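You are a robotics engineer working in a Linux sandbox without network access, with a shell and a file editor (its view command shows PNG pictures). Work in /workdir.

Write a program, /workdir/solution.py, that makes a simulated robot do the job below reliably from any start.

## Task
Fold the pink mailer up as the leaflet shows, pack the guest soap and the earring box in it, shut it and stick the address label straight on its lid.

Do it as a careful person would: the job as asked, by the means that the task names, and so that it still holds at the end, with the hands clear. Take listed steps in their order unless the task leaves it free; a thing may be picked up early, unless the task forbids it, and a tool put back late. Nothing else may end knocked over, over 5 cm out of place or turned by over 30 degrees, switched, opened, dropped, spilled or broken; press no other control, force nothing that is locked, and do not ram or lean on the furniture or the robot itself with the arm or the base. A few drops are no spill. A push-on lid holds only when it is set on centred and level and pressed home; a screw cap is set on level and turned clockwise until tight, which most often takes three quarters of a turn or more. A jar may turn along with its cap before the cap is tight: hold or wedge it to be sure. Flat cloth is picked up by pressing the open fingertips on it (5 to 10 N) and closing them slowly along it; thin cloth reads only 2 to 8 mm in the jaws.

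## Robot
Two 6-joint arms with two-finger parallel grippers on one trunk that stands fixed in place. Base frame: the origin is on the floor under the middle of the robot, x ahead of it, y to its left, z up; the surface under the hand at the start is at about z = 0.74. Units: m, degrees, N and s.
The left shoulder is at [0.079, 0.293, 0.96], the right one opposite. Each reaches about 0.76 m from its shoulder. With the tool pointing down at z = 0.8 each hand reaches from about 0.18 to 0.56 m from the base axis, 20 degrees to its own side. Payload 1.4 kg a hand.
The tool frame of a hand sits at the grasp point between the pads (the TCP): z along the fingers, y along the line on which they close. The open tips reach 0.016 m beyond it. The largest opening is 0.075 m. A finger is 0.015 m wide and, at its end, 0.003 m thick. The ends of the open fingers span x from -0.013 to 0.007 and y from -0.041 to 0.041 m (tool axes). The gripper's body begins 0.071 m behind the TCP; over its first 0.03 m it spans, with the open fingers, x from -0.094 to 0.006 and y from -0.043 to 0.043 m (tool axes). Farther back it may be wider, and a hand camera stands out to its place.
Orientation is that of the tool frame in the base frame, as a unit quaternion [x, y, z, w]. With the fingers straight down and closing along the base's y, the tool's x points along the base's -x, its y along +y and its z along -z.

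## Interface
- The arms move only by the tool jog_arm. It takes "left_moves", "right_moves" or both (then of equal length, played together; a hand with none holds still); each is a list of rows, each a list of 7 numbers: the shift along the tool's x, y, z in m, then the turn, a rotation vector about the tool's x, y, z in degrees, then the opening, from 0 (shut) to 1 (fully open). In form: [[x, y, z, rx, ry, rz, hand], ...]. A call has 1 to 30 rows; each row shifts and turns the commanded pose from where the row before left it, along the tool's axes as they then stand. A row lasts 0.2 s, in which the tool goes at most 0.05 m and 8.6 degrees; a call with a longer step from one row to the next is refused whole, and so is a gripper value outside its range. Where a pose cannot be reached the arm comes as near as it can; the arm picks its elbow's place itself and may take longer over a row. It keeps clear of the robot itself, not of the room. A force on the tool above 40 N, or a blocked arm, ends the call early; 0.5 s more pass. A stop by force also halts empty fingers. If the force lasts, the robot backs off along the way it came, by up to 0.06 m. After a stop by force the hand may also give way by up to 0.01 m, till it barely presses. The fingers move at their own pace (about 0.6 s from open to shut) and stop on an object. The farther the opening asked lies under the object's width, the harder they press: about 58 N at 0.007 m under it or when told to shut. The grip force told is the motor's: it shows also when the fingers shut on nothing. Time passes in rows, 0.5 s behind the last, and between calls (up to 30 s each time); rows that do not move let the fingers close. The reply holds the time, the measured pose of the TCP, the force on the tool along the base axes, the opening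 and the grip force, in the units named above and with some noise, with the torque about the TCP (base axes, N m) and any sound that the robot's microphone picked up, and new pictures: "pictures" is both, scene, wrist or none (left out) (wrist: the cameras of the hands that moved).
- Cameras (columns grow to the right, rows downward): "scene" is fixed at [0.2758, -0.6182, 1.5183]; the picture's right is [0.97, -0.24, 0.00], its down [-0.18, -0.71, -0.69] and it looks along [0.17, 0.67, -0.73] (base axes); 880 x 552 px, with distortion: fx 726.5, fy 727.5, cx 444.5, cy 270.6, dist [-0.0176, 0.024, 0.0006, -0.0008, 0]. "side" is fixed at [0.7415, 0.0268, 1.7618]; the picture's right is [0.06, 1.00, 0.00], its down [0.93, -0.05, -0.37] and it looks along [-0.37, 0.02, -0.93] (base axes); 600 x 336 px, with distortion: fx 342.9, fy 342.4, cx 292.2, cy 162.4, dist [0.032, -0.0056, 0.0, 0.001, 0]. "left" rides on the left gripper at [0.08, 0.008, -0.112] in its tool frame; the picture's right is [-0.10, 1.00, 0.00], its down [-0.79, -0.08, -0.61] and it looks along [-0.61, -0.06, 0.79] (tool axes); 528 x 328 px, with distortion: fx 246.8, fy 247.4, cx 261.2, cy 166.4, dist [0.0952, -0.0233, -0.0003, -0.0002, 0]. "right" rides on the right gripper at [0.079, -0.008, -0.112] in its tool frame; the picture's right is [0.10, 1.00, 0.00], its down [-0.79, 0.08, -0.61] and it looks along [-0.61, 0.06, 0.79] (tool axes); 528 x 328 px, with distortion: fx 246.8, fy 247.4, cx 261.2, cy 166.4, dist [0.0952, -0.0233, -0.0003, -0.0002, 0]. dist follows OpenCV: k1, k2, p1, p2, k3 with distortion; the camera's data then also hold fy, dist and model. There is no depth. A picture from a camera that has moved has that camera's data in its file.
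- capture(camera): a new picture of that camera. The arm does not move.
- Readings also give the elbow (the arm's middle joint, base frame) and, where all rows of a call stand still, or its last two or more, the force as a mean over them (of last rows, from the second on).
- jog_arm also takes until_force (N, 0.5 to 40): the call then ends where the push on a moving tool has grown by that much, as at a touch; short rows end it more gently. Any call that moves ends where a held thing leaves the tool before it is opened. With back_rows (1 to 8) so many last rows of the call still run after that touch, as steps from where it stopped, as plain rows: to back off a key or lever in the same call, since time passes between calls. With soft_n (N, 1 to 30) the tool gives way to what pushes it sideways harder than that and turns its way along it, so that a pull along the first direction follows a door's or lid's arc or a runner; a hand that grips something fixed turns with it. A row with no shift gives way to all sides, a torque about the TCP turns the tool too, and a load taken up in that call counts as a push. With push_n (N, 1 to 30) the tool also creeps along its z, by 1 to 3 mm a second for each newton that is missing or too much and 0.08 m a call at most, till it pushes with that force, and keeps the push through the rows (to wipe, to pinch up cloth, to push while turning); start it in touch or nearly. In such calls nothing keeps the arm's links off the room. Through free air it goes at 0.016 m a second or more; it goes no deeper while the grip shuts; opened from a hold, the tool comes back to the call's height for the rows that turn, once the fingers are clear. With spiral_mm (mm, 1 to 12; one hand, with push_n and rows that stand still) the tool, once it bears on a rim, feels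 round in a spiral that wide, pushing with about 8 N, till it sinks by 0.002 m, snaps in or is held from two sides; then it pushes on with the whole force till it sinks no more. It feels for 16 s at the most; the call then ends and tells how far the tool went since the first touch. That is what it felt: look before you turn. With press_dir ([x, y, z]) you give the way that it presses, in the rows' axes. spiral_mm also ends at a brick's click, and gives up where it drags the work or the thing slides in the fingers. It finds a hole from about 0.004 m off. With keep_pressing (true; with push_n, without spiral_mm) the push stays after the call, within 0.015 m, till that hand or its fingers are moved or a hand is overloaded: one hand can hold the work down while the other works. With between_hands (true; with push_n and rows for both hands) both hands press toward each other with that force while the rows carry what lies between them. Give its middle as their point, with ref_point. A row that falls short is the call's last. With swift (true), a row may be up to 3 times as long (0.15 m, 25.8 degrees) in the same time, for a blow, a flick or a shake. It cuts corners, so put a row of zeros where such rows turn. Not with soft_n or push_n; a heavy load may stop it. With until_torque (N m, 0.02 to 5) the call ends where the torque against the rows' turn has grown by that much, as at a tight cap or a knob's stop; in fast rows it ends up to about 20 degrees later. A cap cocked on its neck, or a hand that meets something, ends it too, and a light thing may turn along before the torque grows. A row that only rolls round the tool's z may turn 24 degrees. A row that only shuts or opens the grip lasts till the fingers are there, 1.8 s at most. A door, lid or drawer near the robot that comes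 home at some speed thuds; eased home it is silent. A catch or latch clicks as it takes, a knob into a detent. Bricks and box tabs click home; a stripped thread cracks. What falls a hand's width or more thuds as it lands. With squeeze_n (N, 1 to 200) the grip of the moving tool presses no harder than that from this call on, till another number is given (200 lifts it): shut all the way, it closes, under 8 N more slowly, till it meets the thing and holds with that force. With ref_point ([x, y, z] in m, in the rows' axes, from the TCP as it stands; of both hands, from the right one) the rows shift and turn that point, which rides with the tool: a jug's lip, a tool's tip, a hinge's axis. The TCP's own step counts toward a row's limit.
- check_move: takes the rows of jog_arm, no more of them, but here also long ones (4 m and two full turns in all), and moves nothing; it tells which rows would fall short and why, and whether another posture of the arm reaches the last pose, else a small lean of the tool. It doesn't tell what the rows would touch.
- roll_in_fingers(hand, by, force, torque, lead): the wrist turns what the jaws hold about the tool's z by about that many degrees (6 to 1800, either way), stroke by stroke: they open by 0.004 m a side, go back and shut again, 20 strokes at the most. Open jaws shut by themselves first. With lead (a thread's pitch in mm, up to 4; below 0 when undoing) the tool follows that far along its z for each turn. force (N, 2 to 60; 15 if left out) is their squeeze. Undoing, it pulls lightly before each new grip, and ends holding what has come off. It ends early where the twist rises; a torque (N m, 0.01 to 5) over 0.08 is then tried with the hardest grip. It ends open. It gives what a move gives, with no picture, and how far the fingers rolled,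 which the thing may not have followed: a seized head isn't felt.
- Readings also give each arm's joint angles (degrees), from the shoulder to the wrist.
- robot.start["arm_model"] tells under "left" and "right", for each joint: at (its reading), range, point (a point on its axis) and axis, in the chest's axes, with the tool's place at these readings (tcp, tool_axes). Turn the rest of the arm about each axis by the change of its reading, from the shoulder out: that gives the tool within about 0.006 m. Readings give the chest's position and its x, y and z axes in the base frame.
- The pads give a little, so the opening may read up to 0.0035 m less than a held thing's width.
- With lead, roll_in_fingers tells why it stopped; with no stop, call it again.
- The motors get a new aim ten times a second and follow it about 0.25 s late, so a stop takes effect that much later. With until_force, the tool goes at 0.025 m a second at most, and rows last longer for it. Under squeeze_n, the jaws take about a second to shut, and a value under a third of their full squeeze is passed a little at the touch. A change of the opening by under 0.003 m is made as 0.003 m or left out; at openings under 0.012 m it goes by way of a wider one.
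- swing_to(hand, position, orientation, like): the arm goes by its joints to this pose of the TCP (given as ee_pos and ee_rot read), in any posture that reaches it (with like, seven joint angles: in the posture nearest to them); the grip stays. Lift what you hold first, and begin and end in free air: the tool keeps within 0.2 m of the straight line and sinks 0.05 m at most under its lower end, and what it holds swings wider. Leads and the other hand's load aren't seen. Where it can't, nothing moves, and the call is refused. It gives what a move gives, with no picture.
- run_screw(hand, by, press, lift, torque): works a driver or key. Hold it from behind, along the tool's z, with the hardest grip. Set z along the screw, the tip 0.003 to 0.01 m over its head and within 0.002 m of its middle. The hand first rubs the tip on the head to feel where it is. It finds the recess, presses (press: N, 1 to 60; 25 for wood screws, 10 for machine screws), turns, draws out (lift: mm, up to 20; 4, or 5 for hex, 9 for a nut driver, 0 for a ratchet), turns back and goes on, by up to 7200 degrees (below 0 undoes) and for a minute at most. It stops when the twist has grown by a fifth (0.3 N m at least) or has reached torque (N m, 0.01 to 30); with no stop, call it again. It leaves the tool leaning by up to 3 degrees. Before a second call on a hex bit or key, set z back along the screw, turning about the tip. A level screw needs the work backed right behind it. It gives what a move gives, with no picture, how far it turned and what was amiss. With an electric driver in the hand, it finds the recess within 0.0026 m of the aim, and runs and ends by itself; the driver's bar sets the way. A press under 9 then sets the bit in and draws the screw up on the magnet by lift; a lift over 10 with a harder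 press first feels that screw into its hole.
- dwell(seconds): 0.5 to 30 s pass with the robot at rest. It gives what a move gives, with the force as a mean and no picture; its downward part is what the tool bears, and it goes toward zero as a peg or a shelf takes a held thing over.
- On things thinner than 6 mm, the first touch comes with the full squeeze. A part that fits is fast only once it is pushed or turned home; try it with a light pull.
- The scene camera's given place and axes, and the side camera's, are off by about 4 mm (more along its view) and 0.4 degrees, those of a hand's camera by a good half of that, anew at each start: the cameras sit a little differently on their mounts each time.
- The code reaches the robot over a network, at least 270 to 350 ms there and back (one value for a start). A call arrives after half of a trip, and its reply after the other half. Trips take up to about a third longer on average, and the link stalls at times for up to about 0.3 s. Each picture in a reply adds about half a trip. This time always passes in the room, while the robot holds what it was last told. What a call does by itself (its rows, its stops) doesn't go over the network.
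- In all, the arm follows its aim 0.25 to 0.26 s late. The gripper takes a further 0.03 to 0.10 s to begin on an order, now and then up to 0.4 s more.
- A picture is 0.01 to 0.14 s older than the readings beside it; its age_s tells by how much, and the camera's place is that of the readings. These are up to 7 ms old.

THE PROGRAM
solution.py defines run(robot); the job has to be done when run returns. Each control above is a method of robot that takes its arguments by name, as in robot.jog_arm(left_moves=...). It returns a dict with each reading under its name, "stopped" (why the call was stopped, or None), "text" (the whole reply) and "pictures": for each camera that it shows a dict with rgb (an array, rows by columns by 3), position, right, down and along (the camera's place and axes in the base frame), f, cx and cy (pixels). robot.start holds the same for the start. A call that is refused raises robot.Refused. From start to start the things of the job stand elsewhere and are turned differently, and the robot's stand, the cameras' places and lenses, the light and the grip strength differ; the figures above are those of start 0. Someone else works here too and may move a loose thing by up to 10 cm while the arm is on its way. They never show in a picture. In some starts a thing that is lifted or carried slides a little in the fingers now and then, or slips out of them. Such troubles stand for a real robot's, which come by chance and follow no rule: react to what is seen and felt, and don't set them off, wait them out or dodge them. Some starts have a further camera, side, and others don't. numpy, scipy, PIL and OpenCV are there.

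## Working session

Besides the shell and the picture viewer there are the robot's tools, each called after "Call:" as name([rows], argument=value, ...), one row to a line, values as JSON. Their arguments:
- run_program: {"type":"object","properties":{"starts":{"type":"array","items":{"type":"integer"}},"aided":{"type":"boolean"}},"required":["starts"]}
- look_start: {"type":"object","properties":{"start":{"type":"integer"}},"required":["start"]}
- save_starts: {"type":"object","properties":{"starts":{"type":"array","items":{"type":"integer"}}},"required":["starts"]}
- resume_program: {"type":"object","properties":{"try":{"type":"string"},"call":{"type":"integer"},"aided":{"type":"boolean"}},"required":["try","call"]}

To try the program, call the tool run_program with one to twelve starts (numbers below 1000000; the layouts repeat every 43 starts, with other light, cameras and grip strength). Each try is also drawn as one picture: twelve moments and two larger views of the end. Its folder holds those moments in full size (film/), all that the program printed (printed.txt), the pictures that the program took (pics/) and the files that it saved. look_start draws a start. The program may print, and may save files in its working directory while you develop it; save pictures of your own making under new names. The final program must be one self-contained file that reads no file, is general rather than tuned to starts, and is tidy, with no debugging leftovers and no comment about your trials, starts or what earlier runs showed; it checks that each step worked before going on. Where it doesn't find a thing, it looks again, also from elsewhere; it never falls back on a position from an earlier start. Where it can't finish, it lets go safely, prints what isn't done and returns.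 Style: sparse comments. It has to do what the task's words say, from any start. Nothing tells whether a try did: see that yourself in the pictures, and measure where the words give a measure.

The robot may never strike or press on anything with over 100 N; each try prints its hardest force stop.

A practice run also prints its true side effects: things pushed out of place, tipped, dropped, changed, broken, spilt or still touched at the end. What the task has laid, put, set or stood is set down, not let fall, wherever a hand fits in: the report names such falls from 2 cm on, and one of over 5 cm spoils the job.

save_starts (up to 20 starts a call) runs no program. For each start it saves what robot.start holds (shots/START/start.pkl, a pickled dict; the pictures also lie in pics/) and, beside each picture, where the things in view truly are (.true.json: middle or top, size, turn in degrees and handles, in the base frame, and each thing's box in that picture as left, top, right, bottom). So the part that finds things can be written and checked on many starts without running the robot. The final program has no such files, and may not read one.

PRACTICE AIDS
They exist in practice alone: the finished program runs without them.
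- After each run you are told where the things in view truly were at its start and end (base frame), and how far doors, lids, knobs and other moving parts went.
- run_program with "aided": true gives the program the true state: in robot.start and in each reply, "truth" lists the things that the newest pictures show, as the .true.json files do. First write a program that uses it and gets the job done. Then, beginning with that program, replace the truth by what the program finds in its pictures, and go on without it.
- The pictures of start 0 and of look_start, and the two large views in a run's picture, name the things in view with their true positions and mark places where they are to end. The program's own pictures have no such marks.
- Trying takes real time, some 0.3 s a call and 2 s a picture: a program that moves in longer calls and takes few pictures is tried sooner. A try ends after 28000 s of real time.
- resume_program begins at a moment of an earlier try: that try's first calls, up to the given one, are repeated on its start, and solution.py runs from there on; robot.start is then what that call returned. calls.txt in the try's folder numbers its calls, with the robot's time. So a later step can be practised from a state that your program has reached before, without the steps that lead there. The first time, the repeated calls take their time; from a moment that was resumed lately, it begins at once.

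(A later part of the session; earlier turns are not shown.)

View /workdir/out/a.png

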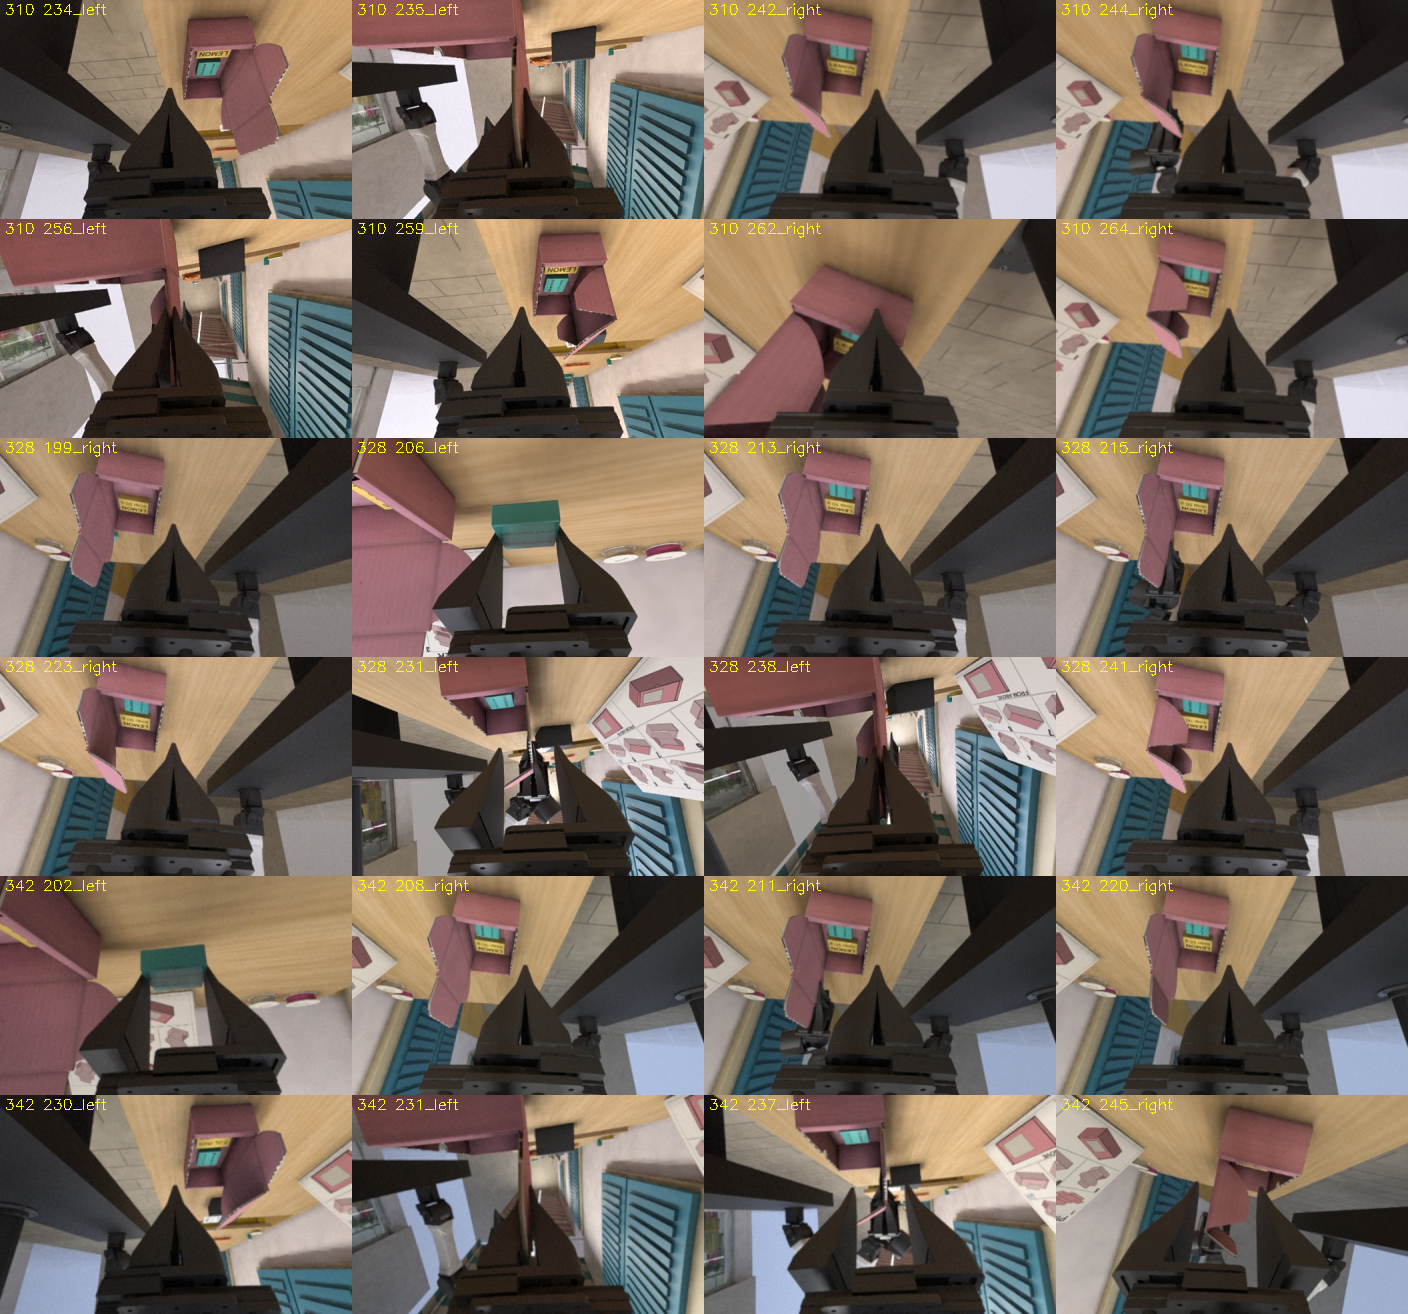

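```bash
cd /workdir; sed -n 1,520p dev/job.py
```

```text
from core import *

FEEDER, LID = 75.0, 64.0
PACK_LEAN = 32
# Width between the jaws, length and height; and places in the mailer.
SIZES = {"guest soap": (45, 70, 18), "earring box": (50, 50, 18), "label": (90, 66, 0)}
PACKING = {"guest soap": (-33, 10, 0), "earring box": (31, 8, 0)}
LID_FLAPS = ("tuck", "left wing", "right wing")


def dotted(*corners):
    return panel_rim(list(corners), 15, 0)[:, 0]


# Places on the flat blank for the fingertips that slide it.
PADS = np.array([(s * x, y, CARD) for s in (-1, 1) for x, y in (
    (196, 24), (196, -24), (130, 24), (130, -24), (113, -78), (113, 78), (108, 165), (50, -82), (45, 238), (55, 185), (55, 82), (55, 0))])
LABEL_PLACE = pose(20 * X)
BOX_RIM = dotted(*rectangle(95, 53))
LEAFLET = [(-190, -25, 0), (190, -25, 0), (190, 110, 300), (-190, 110, 300)]

# For each part of the work: where the blank or a low part of a hand comes, the least x that leaves
# the hands room before the robot's base, and the mailer's turn.
CREASING = np.r_[OUTLINE[::3, 0], dotted((135, -120), (280, -110), (297, -20), (285, 40), (205, 115), (135, 128))], 345, 0
ROLLING = dotted((135, -160), (262, -160), (262, -15), (245, 25), (222, 54), (135, 54)), 390, 0
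CLOSING = dotted((93, -52), (240, 30), (235, 70), (200, 88), (93, 88)), 395, -5


class Stroke:
    """Rows for one hand, laid out in the mailer's frame as the path of one fingertip."""

    def __init__(self, rig, hand, R, side=(0, 0, 0), gap=0.0, frame=None):
        self.rig, self.hand, self.frame = rig, hand, frame
        self.finger = np.sign(np.round(R[:, 1] @ side, 3))
        self.p, self.R, self.gap, self.force = None, R, gap, np.zeros(3)
        self.path, self.gaps, self.forces = [], [], []
        self.floor, self.moment = rig.floor[hand], np.zeros(3)

    @property
    def M(self):
        return self.rig.M if self.frame is None else self.frame

    def tip(self, R, gap):
        return vec(np.clip(-1 - 30 * R[2, 0], -5, 4.5), self.finger * gap / 2, 16)

    def pose(self, p, R, gap):
        return placed(self.M, p + self.floor * Z, R, self.tip(R, gap))

    def add(self, rows):
        self.path += rows
        self.gaps += [self.gap] * len(rows)
        self.forces += [self.force] * len(rows)
        return self

    def arrive(self, p, height=90, step=25.0):
        gap, self.gap, self.p = self.gap, self.rig.gap[self.hand], np.asarray(p, float)
        self.add(self.rig.rise(self.hand, TABLE + height, step))
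        self.gap = gap
        start = self.path[-1] if self.path else None
        return self.add(self.rig.cross(self.hand, self.pose(p, self.R, gap), TABLE + height, step, start))

    def to(self, p=None, R=None, gap=None, force=(0, 0, 0), step=12.0, rows=1, moment=(0, 0, 0)):
        p = self.p if p is None else np.asarray(p, float)
        R, gap = self.R if R is None else R, self.gap if gap is None else gap
        p0, R0, gap0, force0, moment0, turn = self.p, self.R, self.gap, self.force, self.moment, rotvec(R @ self.R.T)
        sizes = np.linalg.norm(p - p0) / step, np.linalg.norm(turn) / 7, abs(gap - gap0) / 20, rows
        arm, near = self.rig.arms[self.hand], self.rig.joints(self.hand)
        bend = arm.joints_near(self.pose(p, R, gap), near, TIP) - arm.joints_near(self.pose(p0, R0, gap0), near, TIP)
        count = int(np.ceil(max(*sizes, abs(bend[:4]).max() / max(4, step / 3)) - 1e-6))
        for s in np.arange(1, count + 1) / count:
            self.p, self.R = p0 + s * (p - p0), rot(s * turn) @ R0
            self.gap, self.force = gap0 + s * (gap - gap0), force0 + s * (force - force0)
            self.moment, axes = moment0 + s * (moment - moment0), self.M[:3, :3]
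            T = self.rig.command(self.hand, self.pose(self.p, self.R, self.gap),
                                 axes @ self.force, self.tip(self.R, self.gap), axes @ self.moment)
            self.add(self.rig.line(self.hand, [T], 45, 8.4, self.path[-1] if self.path else None))
        return self

    def reached(self):
        return at(inv(self.M) @ self.rig.tool(self.hand), self.tip(self.R, self.gap)) - self.floor * Z

    def touched(self, height):
        """Takes heights from here on from the surface that the fingertip presses on."""
        error = self.reached()[2] - height
        self.floor, self.p = self.floor + error, self.p - error * Z
        sunk = 0.19 * (-self.force[2] - 10)
        self.rig.floor[self.hand] = np.clip((self.rig.floor[self.hand] + self.floor + sunk) / 2, -6, 6)

    def stay(self):
        """Goes on from where the fingertip now is."""
        self.p = self.reached() * (1, 1, 0) + self.p * Z

    def rebase(self, turned=False):
        self.R = self.M[:3, :3].T @ self.rig.tool(self.hand)[:3, :3] if turned else self.R
        self.p = self.reached()
        return self

    def by(self, d, **how):
        return self.to(self.p + d, **how)

    def wait(self, rows):
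        return self.to(force=self.force, rows=rows, moment=self.moment)


class Crease:
    """A crease of the flat blank, and the upright plane in which its flap is folded."""

    def __init__(self, origin, inward, length):
        self.origin, self.inward, self.length = vec(*origin, 0), inward, length

    def point(self, u, z):
        return self.origin + u * self.inward + z * Z

    def along(self, angle):
        return Z * sin(angle) - self.inward * cos(angle)

    def arc(self, angle, radius):
        return self.origin + Z * CARD / 2 + radius * self.along(angle)

    def tilted(self, R, tilt):
        return rot(np.cross(self.inward, Z) * tilt) @ R


def upright(body, lean):
    return facing(leaning((body, lean)), body)


def label_tab(R):
    """Where on the label's free edge a hand with these axes pinches it: at the corner toward its own bulk."""
    return vec(-32 * np.sign(R[0, 2] + 0.8 * R[0, 0]), -22, 0) + 3 * unit(R[:, 2] * (1, 1, 0))


def label_way(R, height):
    """The fingertips at the label's edge, drawn back from it, and lifted clear."""
    p, back = label_tab(R) + (height - 10 * R[2, 2] + 83 * abs(R[0, 1])) * Z, -unit(R[:, 2] * (1, 1, 0))
    return p, p + 32 * back, p + 45 * back + 40 * Z, p + 45 * Z


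def peeling(R, p, roll):
    """The fingertips' place and axes after they have rolled the label's pinched corner up."""
    side = np.sign(p[0])
    T = about(vec(15 * side, 0, FEEDER), -side * roll * Y)
    return at(T, p), T[:3, :3] @ R


def side_creases(*hands):
    return [f"{hand} {name}" for hand in hands for name in ("wall", "top", "inner")]


def turned_like(P, like, name):
    """Of a block's poses that look the same, the one nearest to like."""
    turn = wrap(yaw_of(P) - yaw_of(like), 90 if SIZES[name][0] == SIZES[name][1] else 180)
    return flat_pose(*P[:2, 3], yaw_of(like) + turn)


def on_lid(lid, x, y=196):
    return at(panel_poses({"back": 90, "lid": lid})["lid"], (x, y, 0))


class Job(Rig):
    def __init__(self, robot):
        super().__init__(robot)
        self.angles = dict.fromkeys(NAMES, 0.0)
        self.loose, self.locked, self.pinched, self.things = set(), set(), set(), {}
        self.M = self.work = self.feeder = self.leaflet = self.edge = None
        self.walled = self.pressed = self.laid = False
        self.bearing = dict.fromkeys(HANDS, 10)
        self.label_axes, self.grip_height, self.attempt, self.lost, self.doubts = None, 6, 0, 0, []

    def note(self, trouble):
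        print(f"trying again: {trouble}")
        return trouble

    def find_blank(self):
        view = self.view("scene")
        grid = table_grid((430, 0), 400, 8, CARD)
        _, M = match_blank(view, grid, range(0, 360, 6))
        T, _, _ = view.fit(inv(view.T) @ M, OUTLINE, (12, 7, 4, 3), [30] * 3 + [2] * 3)
        M = view.T @ T
        ray = M[:3, 3] - view.T[:3, 3]
        self.M = flat_pose(*(M[:3, 3] + ray * (TABLE - M[2, 3]) / ray[2] / 2)[:2], yaw_of(M))
        self.balance("scene", self.M)

    def sight(self, calibration, hand, rough):
        """Adds a hand's picture of the flat blank and of its own fingers to the calibration."""
        view = self.view(hand)
        given = view.T
        calibration.add_fingers(hand, view, self.reading(hand))
        view.T, M = self.camera(hand, view), self.M
        if rough:
            grid = table_grid(M[:2, 3], 330, 5, CARD)
            _, M = match_blank(view, grid, yaw_of(M) + np.arange(-12, 13, 3))
        reaches = (22, 14, 8, 5, 3, 3) if rough else (12, 7, 4, 3)
        T, info, good = view.fit(inv(view.T) @ M, OUTLINE, reaches, [25] * 3 + [5] * 3)
        if good.sum() > 40:
            calibration.add(hand, self.joints(hand), given, T, info)
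        return good.sum() > 40

    def calibrate(self):
        """Returns whether both hands saw the blank well, and in one place."""
        calibration, seen = Calibration(self.arms), dict.fromkeys(HANDS, 0)
        calibration.new_place(self.M, (7, 7, 0.6))
        centre = flat_pose(np.clip(self.M[0, 3], 380, 500), np.clip(self.M[1, 3], -70, 70), -90)
        for k, (p, lean, body) in enumerate((
                ((170, -40, 170), [], (-0.8, 0.6)),
                ((175, 40, 110), [(-X, 15)], (-1, -0.4)),
                ((120, -110, 110), [(-X, 30)], (0, 1)),
                ((175, -20, 100), [(Y, 30)], (-1, 0.1)))):
            paths = {}
            for h, s in SIDE.items():
                flip = vec(s, 1, 1)
                R = facing(leaning(*lean) * flip, vec(*body, 0) * flip)
                paths[h] = self.cross(h, self.eased(h, placed(centre, p * flip, R)), TABLE + 100)
            self.play(paths, dict.fromkeys(HANDS, OPEN), rest=1, pictures="wrist")
            for h in HANDS:
                seen[h] += self.sight(calibration, h, rough=not seen[h])
            self.M = calibration.solve()
            for h in HANDS:
                if seen[h] and h not in self.tints:
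                    self.balance(h, self.M)
        return min(seen.values()) > 2 and np.mean(calibration.misfit) < 40

    def track(self, sights, unsure, starts=()):
        tracker = Tracker(sights, self.M, self.angles, self.loose)
        if starts:
            tracker.search(starts)
        return tracker.follow(unsure), tracker

    def locate(self, *unsure, free=False):
        """Brings the mailer's place and angles up to date. The creases named may stand at any angle."""
        self.loose |= set(unsure)
        sights = lambda: [Sight(self.look(hand), (1, 0.3) if free else (2, 0.8)) for hand in HANDS]
        fits = [self.track(sights(), unsure)]
        best = lambda: max(fits, key=lambda fit: fit[0])
        if best()[0] < 0.58:
            self.reply = self.robot.dwell(seconds=3)
            fits += [self.track(sights(), unsure, starts) for starts in ((), [self.M])]
        if best()[0] < 0.58 and free:
            starts = [self.M @ pose(R=rot(Z * turn)) for turn in (0, 45, -45, 110, -110, 180)]
            fits += [self.track(sights(), NAMES), self.track(sights() + [Sight(self.look("scene"), (5, 0.5))], unsure, starts)]
        share, tracker = best()
        self.lost = 0 if share > (0.35 if free else 0.48) else self.lost + 1
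        if not self.lost:
            self.M, self.angles = tracker.M, dict(zip(NAMES, tracker.angles))
            self.loose |= {name for name, leeway in zip(NAMES, tracker.leeway) if leeway > 2}
        elif free or self.lost > 1:
            raise Trouble("the mailer is not to be seen")
        return share

    def watch(self, *strokes, unsure=(), **options):
        self.run(*strokes, pictures="wrist", **options)
        self.locate(*unsure)

    def rock(self, up):
        """Expects the base to rock up on the back crease, as when the back wall is pinned, or to lie flat."""
        bend = self.angles["base"] + self.angles["back"]
        self.angles.update(base=bend * up, back=bend * (not up))

    def run(self, *strokes, **options):
        paths = {s.hand: s.path for s in strokes}
        gaps = {s.hand: [self.gap[s.hand]] + s.gaps for s in strokes}
        for s in strokes:
            s.path, s.gaps, s.forces = [], [], []
        self.play(paths, gaps, **options)

    def pin(self, hand, p, force=9, height=100, lean=25, tilt=8, heading=0, above=14, down=True):
        """Shut fingers, leaning away from the other hand, that press on the card."""
        inward = -SIDE[hand] * X
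        R = facing(leaning((inward, lean), (Y, tilt)), inward * cos(heading) + Y * sin(heading))
        p = vec(*p, CARD)[:3]
        high = pose(Z * above) @ placed(self.M, p, R)
        R = self.M[:3, :3].T @ self.eased(hand, high)[:3, :3]
        stroke = Stroke(self, hand, R).arrive(p + (above - CARD) * Z, height)
        return stroke.to(p, step=6).to(force=-Z * force, rows=2) if down else stroke

    def aside(self, hand, beyond=0):
        """Takes a hand, with shut fingers, to where it is out of the way and sees the whole mailer."""
        s = SIDE[hand]
        if self.angles["back"] > 60:
            p, R = (s * (185 + beyond), -72, 195), upright(-s * X, 30)
        else:
            p, R = (s * 205, -40, 165), upright(vec(-s * cos(25), sin(25), 0), 22)
        for share in (0, 0.35, 0.7, 1):
            square = flat_pose(*(self.M[:2, 3] + share * (vec(400, 0) - self.M[:2, 3])), -90)
            try:
                axes = square[:3, :3].T @ self.eased(hand, placed(square, p, R))[:3, :3]
                stroke = Stroke(self, hand, axes, gap=self.gap[hand], frame=square).arrive(p, 120)
                break
            except Unreachable:
                if share == 1:
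                    raise
        stroke.gap = 0
        return stroke.wait(1 + int(self.gap[hand] / 40))

    def retreat(self):
        holding = {hand: self.width(hand) + 22 for hand in HANDS if self.gap[hand] < self.width(hand) - 1.5}
        if holding:
            self.play({}, holding, rest=2, squeeze_n=200)
        for tries_left in (2, 1, 0):
            try:
                self.run(*(self.aside(hand) for hand in HANDS), pictures="wrist", squeeze_n=200)
                break
            except Blocked:
                if not tries_left:
                    raise
        for hand in HANDS:
            drift = offset(inv(self.aim[hand]) @ self.reading(hand))
            if np.linalg.norm(drift[:3]) > 9 or np.linalg.norm(drift[3:]) > 3:
                self.aim[hand] = self.reading(hand)
                self.adrift.add(hand)
        self.settle()

    def give_up(self):
        for step in (self.retreat, lambda: self.play({h: self.rise(h, TABLE + 190) for h in HANDS})):
            try:
                return step()
            except Exception as trouble:
                print(f"drawing the hands back: {trouble}")

    def clear(self, *unsure):
        self.retreat()
        self.locate(*unsure, *self.loose & {"base", "back"}, free=True)

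    def stance(self, hand, crease, body, lean, *keys):
        """Tool axes for work on a crease: leaning along it no more than it takes to reach the keys (u, z, tilt)."""
        for lean in range(lean, 40, 3):
            R = upright(body, lean)
            if self.reaches(hand, *(placed(self.M, crease.point(u, z), crease.tilted(R, tilt)) for u, z, tilt in keys)):
                return R
        raise Unreachable("a flap is out of reach")

    def catch(self, hand, crease, R, pin, push=6):
        """Sets one fingertip on the table and lets it slide up against a flat flap's cut edge."""
        length = crease.length
        stroke = Stroke(self, hand, crease.tilted(R, 4), -crease.inward, OPEN)
        stroke.arrive(crease.point(-length - 6, 10), 70).to(crease.point(-length - 6, -2), force=-7 * Z, step=5)
        self.run(stroke.wait(1))
        stroke.touched(0)
        stroke.to(crease.point(-length, 0), force=push * crease.inward - 7 * Z, rows=2)
        stroke.to(force=push * crease.inward - Z, rows=5)
        self.brace(pin, stroke)
        return stroke

    def brace(self, pin, stroke, share=0.6):
        """Lets the pinning hand lean against the stroke's push, row by row."""
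        for force in stroke.forces[len(pin.path):]:
            pin.to(force=pin.force * Z - share * force * (1, 1, 0), rows=1, step=200)

    def lag(self, stroke, pin, ahead):
        """How far the fingertip, measured from the pinning one, lags behind its goal."""
        return (stroke.p - stroke.reached() - pin.p + pin.reached()) @ ahead

    def chase(self, stroke, pin, most, within=6):
        for _ in range(3):
            ahead = unit(stroke.force * (1, 1, 0))
            lag = self.lag(stroke, pin, ahead)
            force = stroke.force + 0.25 * lag * ahead
            if lag < within or np.linalg.norm(stroke.force[:2]) > most - 0.5:
                return
            force[:2] *= min(1, most / np.linalg.norm(force[:2]))
            self.brace(pin, stroke.to(force=force, rows=2).wait(1), 0.8)
            self.run(stroke, pin)

    def carry(self, stroke, pin, crease, R, keys):
        """Takes a flap through the keys: angle, radius less its length, tilt, opening, thrust along it, push across it."""
        for angle, short, tilt, gap, thrust, push in keys:
            force = push * crease.along(angle + 90) - thrust * crease.along(angle)
            stroke.to(crease.arc(angle, crease.length - short) - Z, crease.tilted(R, tilt), gap, force, step=18)
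        self.brace(pin, stroke)

    def let_up(self, stroke, pin, crease, start=155):
        for angle in range(start, 60, -20):
            stroke.to(crease.arc(angle, crease.length - 8), step=20)
        stroke.to(crease.arc(70, crease.length + 25), step=20)
        self.brace(pin, stroke)
        self.run(stroke, pin)

    def fold_back_ear(self, hand, thrust=10):
        s = SIDE[hand]
        crease = Crease((s * 90, 76), -s * X, 49)
        R = self.stance(hand, crease, Y, 3, (30, 50, 0), (60, 5, 20))
        pin = self.pin(OTHER[hand], (-s * 46, 82), 20, lean=30)
        self.watch(pin, self.aside(hand))
        pin.stay()
        pin.touched(CARD)
        if self.angles[hand + " back ear"] < 12:
            stroke = self.catch(hand, crease, R, pin)
            self.carry(stroke, pin, crease, R, [(angle, 0, 4, OPEN, share * thrust, 1)
                                                for angle, share in ((8, 0.8), (20, 1), (35, 1), (50, 0.8))])
            self.carry(stroke, pin, crease, R, ((68, 0, 6, 55, 5, 2), (88, 4, 12, 35, 3, 2)))
        else:
            stroke = Stroke(self, hand, crease.tilted(R, 20), -crease.inward, 35).arrive(crease.point(-58, 4), 70)
            self.carry(stroke, pin, crease, R, [(angle, short, 20, 35, 0, 1) for angle, short in ((4, 4), (20, 7), (45, 10), (68, 10), (88, 10))])
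        self.run(stroke, pin)
        self.carry(stroke, pin, crease, R, [(angle, 10, 20, 25, 0, push) for angle, push in ((108, 2), (130, 3), (150, 3), (171, 7))])
        self.run(stroke, pin)
        self.angles[hand + " back ear"] = 90
        self.let_up(stroke, pin, crease)

    def crease_back(self, hand):
        """Bends the back wall up once, so that the base rocks off the table when that wall is pressed down."""
        stroke, lean = self.take_back_ear(hand, 0, (34, 31), 0)
        self.haul(self.work, stroke)
        turn = 62 - lean
        self.turn_back(stroke, turn)
        self.run(stroke)
        self.turn_back(stroke, -0.55 * turn, 3)
        self.angles.update(base=18, back=0)
        self.run(stroke.to(gap=36).wait(1).by(vec(0, -15, 55), step=25))

    def scoop(self, hand, crease, R, u, z, tilt=29):
        """Slides one open finger down past a raised edge at (u, z) and in under it."""
        slope, low = sin(tilt) / cos(tilt), np.clip(z / 3.4, 8, 16)
        stroke = Stroke(self, hand, crease.tilted(R, tilt), -crease.inward, OPEN)
        stroke.arrive(crease.point(u - 12 - 10 * slope, z + 10), 125)
        stroke.to(crease.point(u - 9 + (z - low) * slope, low), step=15)
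        return stroke.to(crease.point(u + 3 + (z - low) * slope, low))

    def fold_front(self, hand):
        """Gets a finger under the front wall while the base is rocked up, then folds the wall right over."""
        s = SIDE[hand]
        crease, R = Crease((s * 40, -51.5), Y, 60.5), upright(-s * X, 26)
        on_base = lambda: self.pin(OTHER[hand], (-s * 30, 21), 22, 50, lean=33, tilt=-4, heading=35, above=26)
        raised = self.angles["front"] > 25
        pin = on_base() if raised else self.pin(OTHER[hand], (-s * 25, 84), 12, lean=32, tilt=-4, heading=30, above=28)
        self.rock(not raised)
        self.watch(pin, self.aside(hand))
        pin.stay()
        _, y, z = at(self.in_panel("front"), (0, -112, 0))
        stroke = self.scoop(hand, crease, R, y + 51.5, min(z, 60))
        self.run(stroke)
        if not raised:
            pin = on_base()
            self.rock(False)
            self.angles["front"] = 12
            self.watch(pin, unsure=["front"])
            pin.stay()
        self.carry(stroke, pin, crease, R, (
            (34, 16, 28, OPEN, 0, 4), (56, 14, 28, 65, 0, 5), (76, 14, 24, 50, 0, 6),
            (94, 13, 21, 38, 0, 6), (112, 13, 21, 30, 0, 6)))
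        self.run(stroke, pin)
        self.chase(stroke, pin, 10)
        self.angles["front"] = 95
        self.locate("front")
        if self.angles["front"] < 70:
            raise Trouble("the front wall did not come up")
        pin.stay()
        self.carry(stroke, pin, crease, R, ((134, 10, 21, 25, 0, 7), (143, 10, 21, 25, 0, 11)))
        self.run(stroke.wait(1), pin.to(force=-19 * Z, rows=2))
        # A crease sets the more, the farther and the longer it is bent.
        for force in (20, 27, 33, 37):
            self.run(stroke.rebase().to(force=force * crease.along(240), rows=3).wait(2))
            _, y, z = stroke.reached()
            bend = 180 - np.degrees(np.arctan2(z - CARD, y + 51.5))
            if bend > 148.5 + 3 * (self.attempt and raised) or np.linalg.norm(self.reply[hand + "_contact_force"]) > 23:
                break
        self.reply = self.robot.dwell(seconds=float(np.interp(bend, (150, 154, 158, 163), (28, 18, 9, 4))))
        ears = np.interp(bend, (148, 163), (-12, -44))
        self.angles.update({"front": 87, "left front ear": ears, "right front ear": ears})
        self.let_up(stroke, pin, crease, 135)

    def crease_side(self, hand):
        """Gets a finger under the end of a side flap while the base is rocked up, and bends the flap up."""
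        s = SIDE[hand]
        self.rock(True)
        self.watch(self.pin(OTHER[hand], (-s * 30, 84), 14, 110, lean=18, tilt=-3, heading=10, above=30), self.aside(hand))
        base, flap = self.in_panel("base"), Crease((s * 93.3, -30), -s * X, 128)
        _, y, z = at(base, flap.origin)
        crease = Crease((s * 93.3, y), -s * X, 128)
        depth = self.intrusion(at(self.M, [(s * 295, y, 0) for y in (-30, 0, 30)])).max()
        lean, tilt = (10, 20) if depth > -16 else (3, 29)
        R = self.stance(hand, crease, rot(s * Z * 25 * (depth > 0 or self.attempt % 2)) @ Y, lean, (-130, 8, tilt))
        stroke = self.scoop(hand, crease, R, -128, z + 128 * sin(self.angles[hand + " wall"]), tilt)
        for angle, radius in ((2, 112), (14, 110), (28, 110), (42, 110), (55, 110), (67, 110), (78, 110)):
            stroke.to(at(base, flap.arc(angle, radius)), force=1.5 * flap.along(angle + 90), step=22)
        self.run(stroke)
        self.angles[hand + " wall"] = 34
        self.run(stroke.to(at(base, flap.arc(56, 116)), step=25).to(at(base, flap.arc(46, 160)), step=22))

    def fold_front_ear(self, hand):
        s = SIDE[hand]
        if self.angles[OTHER[hand] + " front ear"] > 45:
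            pin = self.pin(OTHER[hand], (-s * 48, 20), 17, lean=27, above=22)
        else:
            # The fingers' taper keeps the wall from leaning in, where its ear would catch on the side flap.
            pin = self.pin(OTHER[hand], (-s * 55, 12), 0, lean=32, tilt=0, above=30, down=False)
            pin.to((-s * 55, 12, 10), step=10).to((-s * 55, -34, 10)).to((-s * 55, -34, CARD)).to(force=-17 * Z, rows=2)
        self.rock(False)
        self.watch(pin, self.aside(hand))
        lean = max(0.0, 58 * cos(self.angles["front"]))
        key = lambda x, y, z, tilt, gap: ((s * x, y, z), rot(X * tilt) @ upright(-s * X, 28), gap)
        way = [key(120, -97 - lean, 17, 12, 0), key(128, -78, 16, 14, 0), key(134, -56, 16, 18, 0), key(130, -36, 17, 18, 0),
               key(118, -22, 22, 14, 42 + lean), key(97, -16, 26, 6, 42 + lean / 2), key(75, -22, 28, 0, 35),
               key(62, -34, 28, 0, 22)]
        stroke = Stroke(self, hand, way[0][1], Y).arrive(way[0][0])
        for k in way[1:]:
            stroke.to(*k)
        self.run(stroke)
        # The pinch turns the mailer a little, so the pinning fingertip has to be able to slip.
        pin.stay()
        self.run(stroke.wait(1).to(*key(58, -48, 28, 0, 4)).wait(1), pin.to(force=-8 * Z))
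        self.angles[hand + " front ear"] = 92
        for p, R, gap in way[:3:-1]:
            stroke.to(p, R, gap + 3, step=18)
        pin.stay()
        self.run(stroke.by(Z * 65, step=30), pin.to(force=-14 * Z, rows=2))

    def take_back_ear(self, hand, angle, spot, lean):
        """Pinches a back ear at a spot (along the wall, off the wall) while the back wall stands at that angle."""
        p = at(panel_poses({"back": angle})["back"], (SIDE[hand] * 88.5, 51.5 + spot[0], spot[1]))
        while lean < 20 and not self.reaches(hand, *(placed(M, p + 40 * Z, upright(Y, lean)) for M in (self.M, self.work))):
            lean += 2
        stroke = Stroke(self, hand, upright(Y, lean), gap=36).arrive(p, 115)
        self.run(stroke.to(gap=0).wait(1), squeeze_n=200)
        return stroke, lean

    def astray(self, goal, shift, turn):
        d = inv(self.M) @ goal
        return np.linalg.norm(d[:2, 3]) > shift or abs(yaw_of(d)) > turn
```

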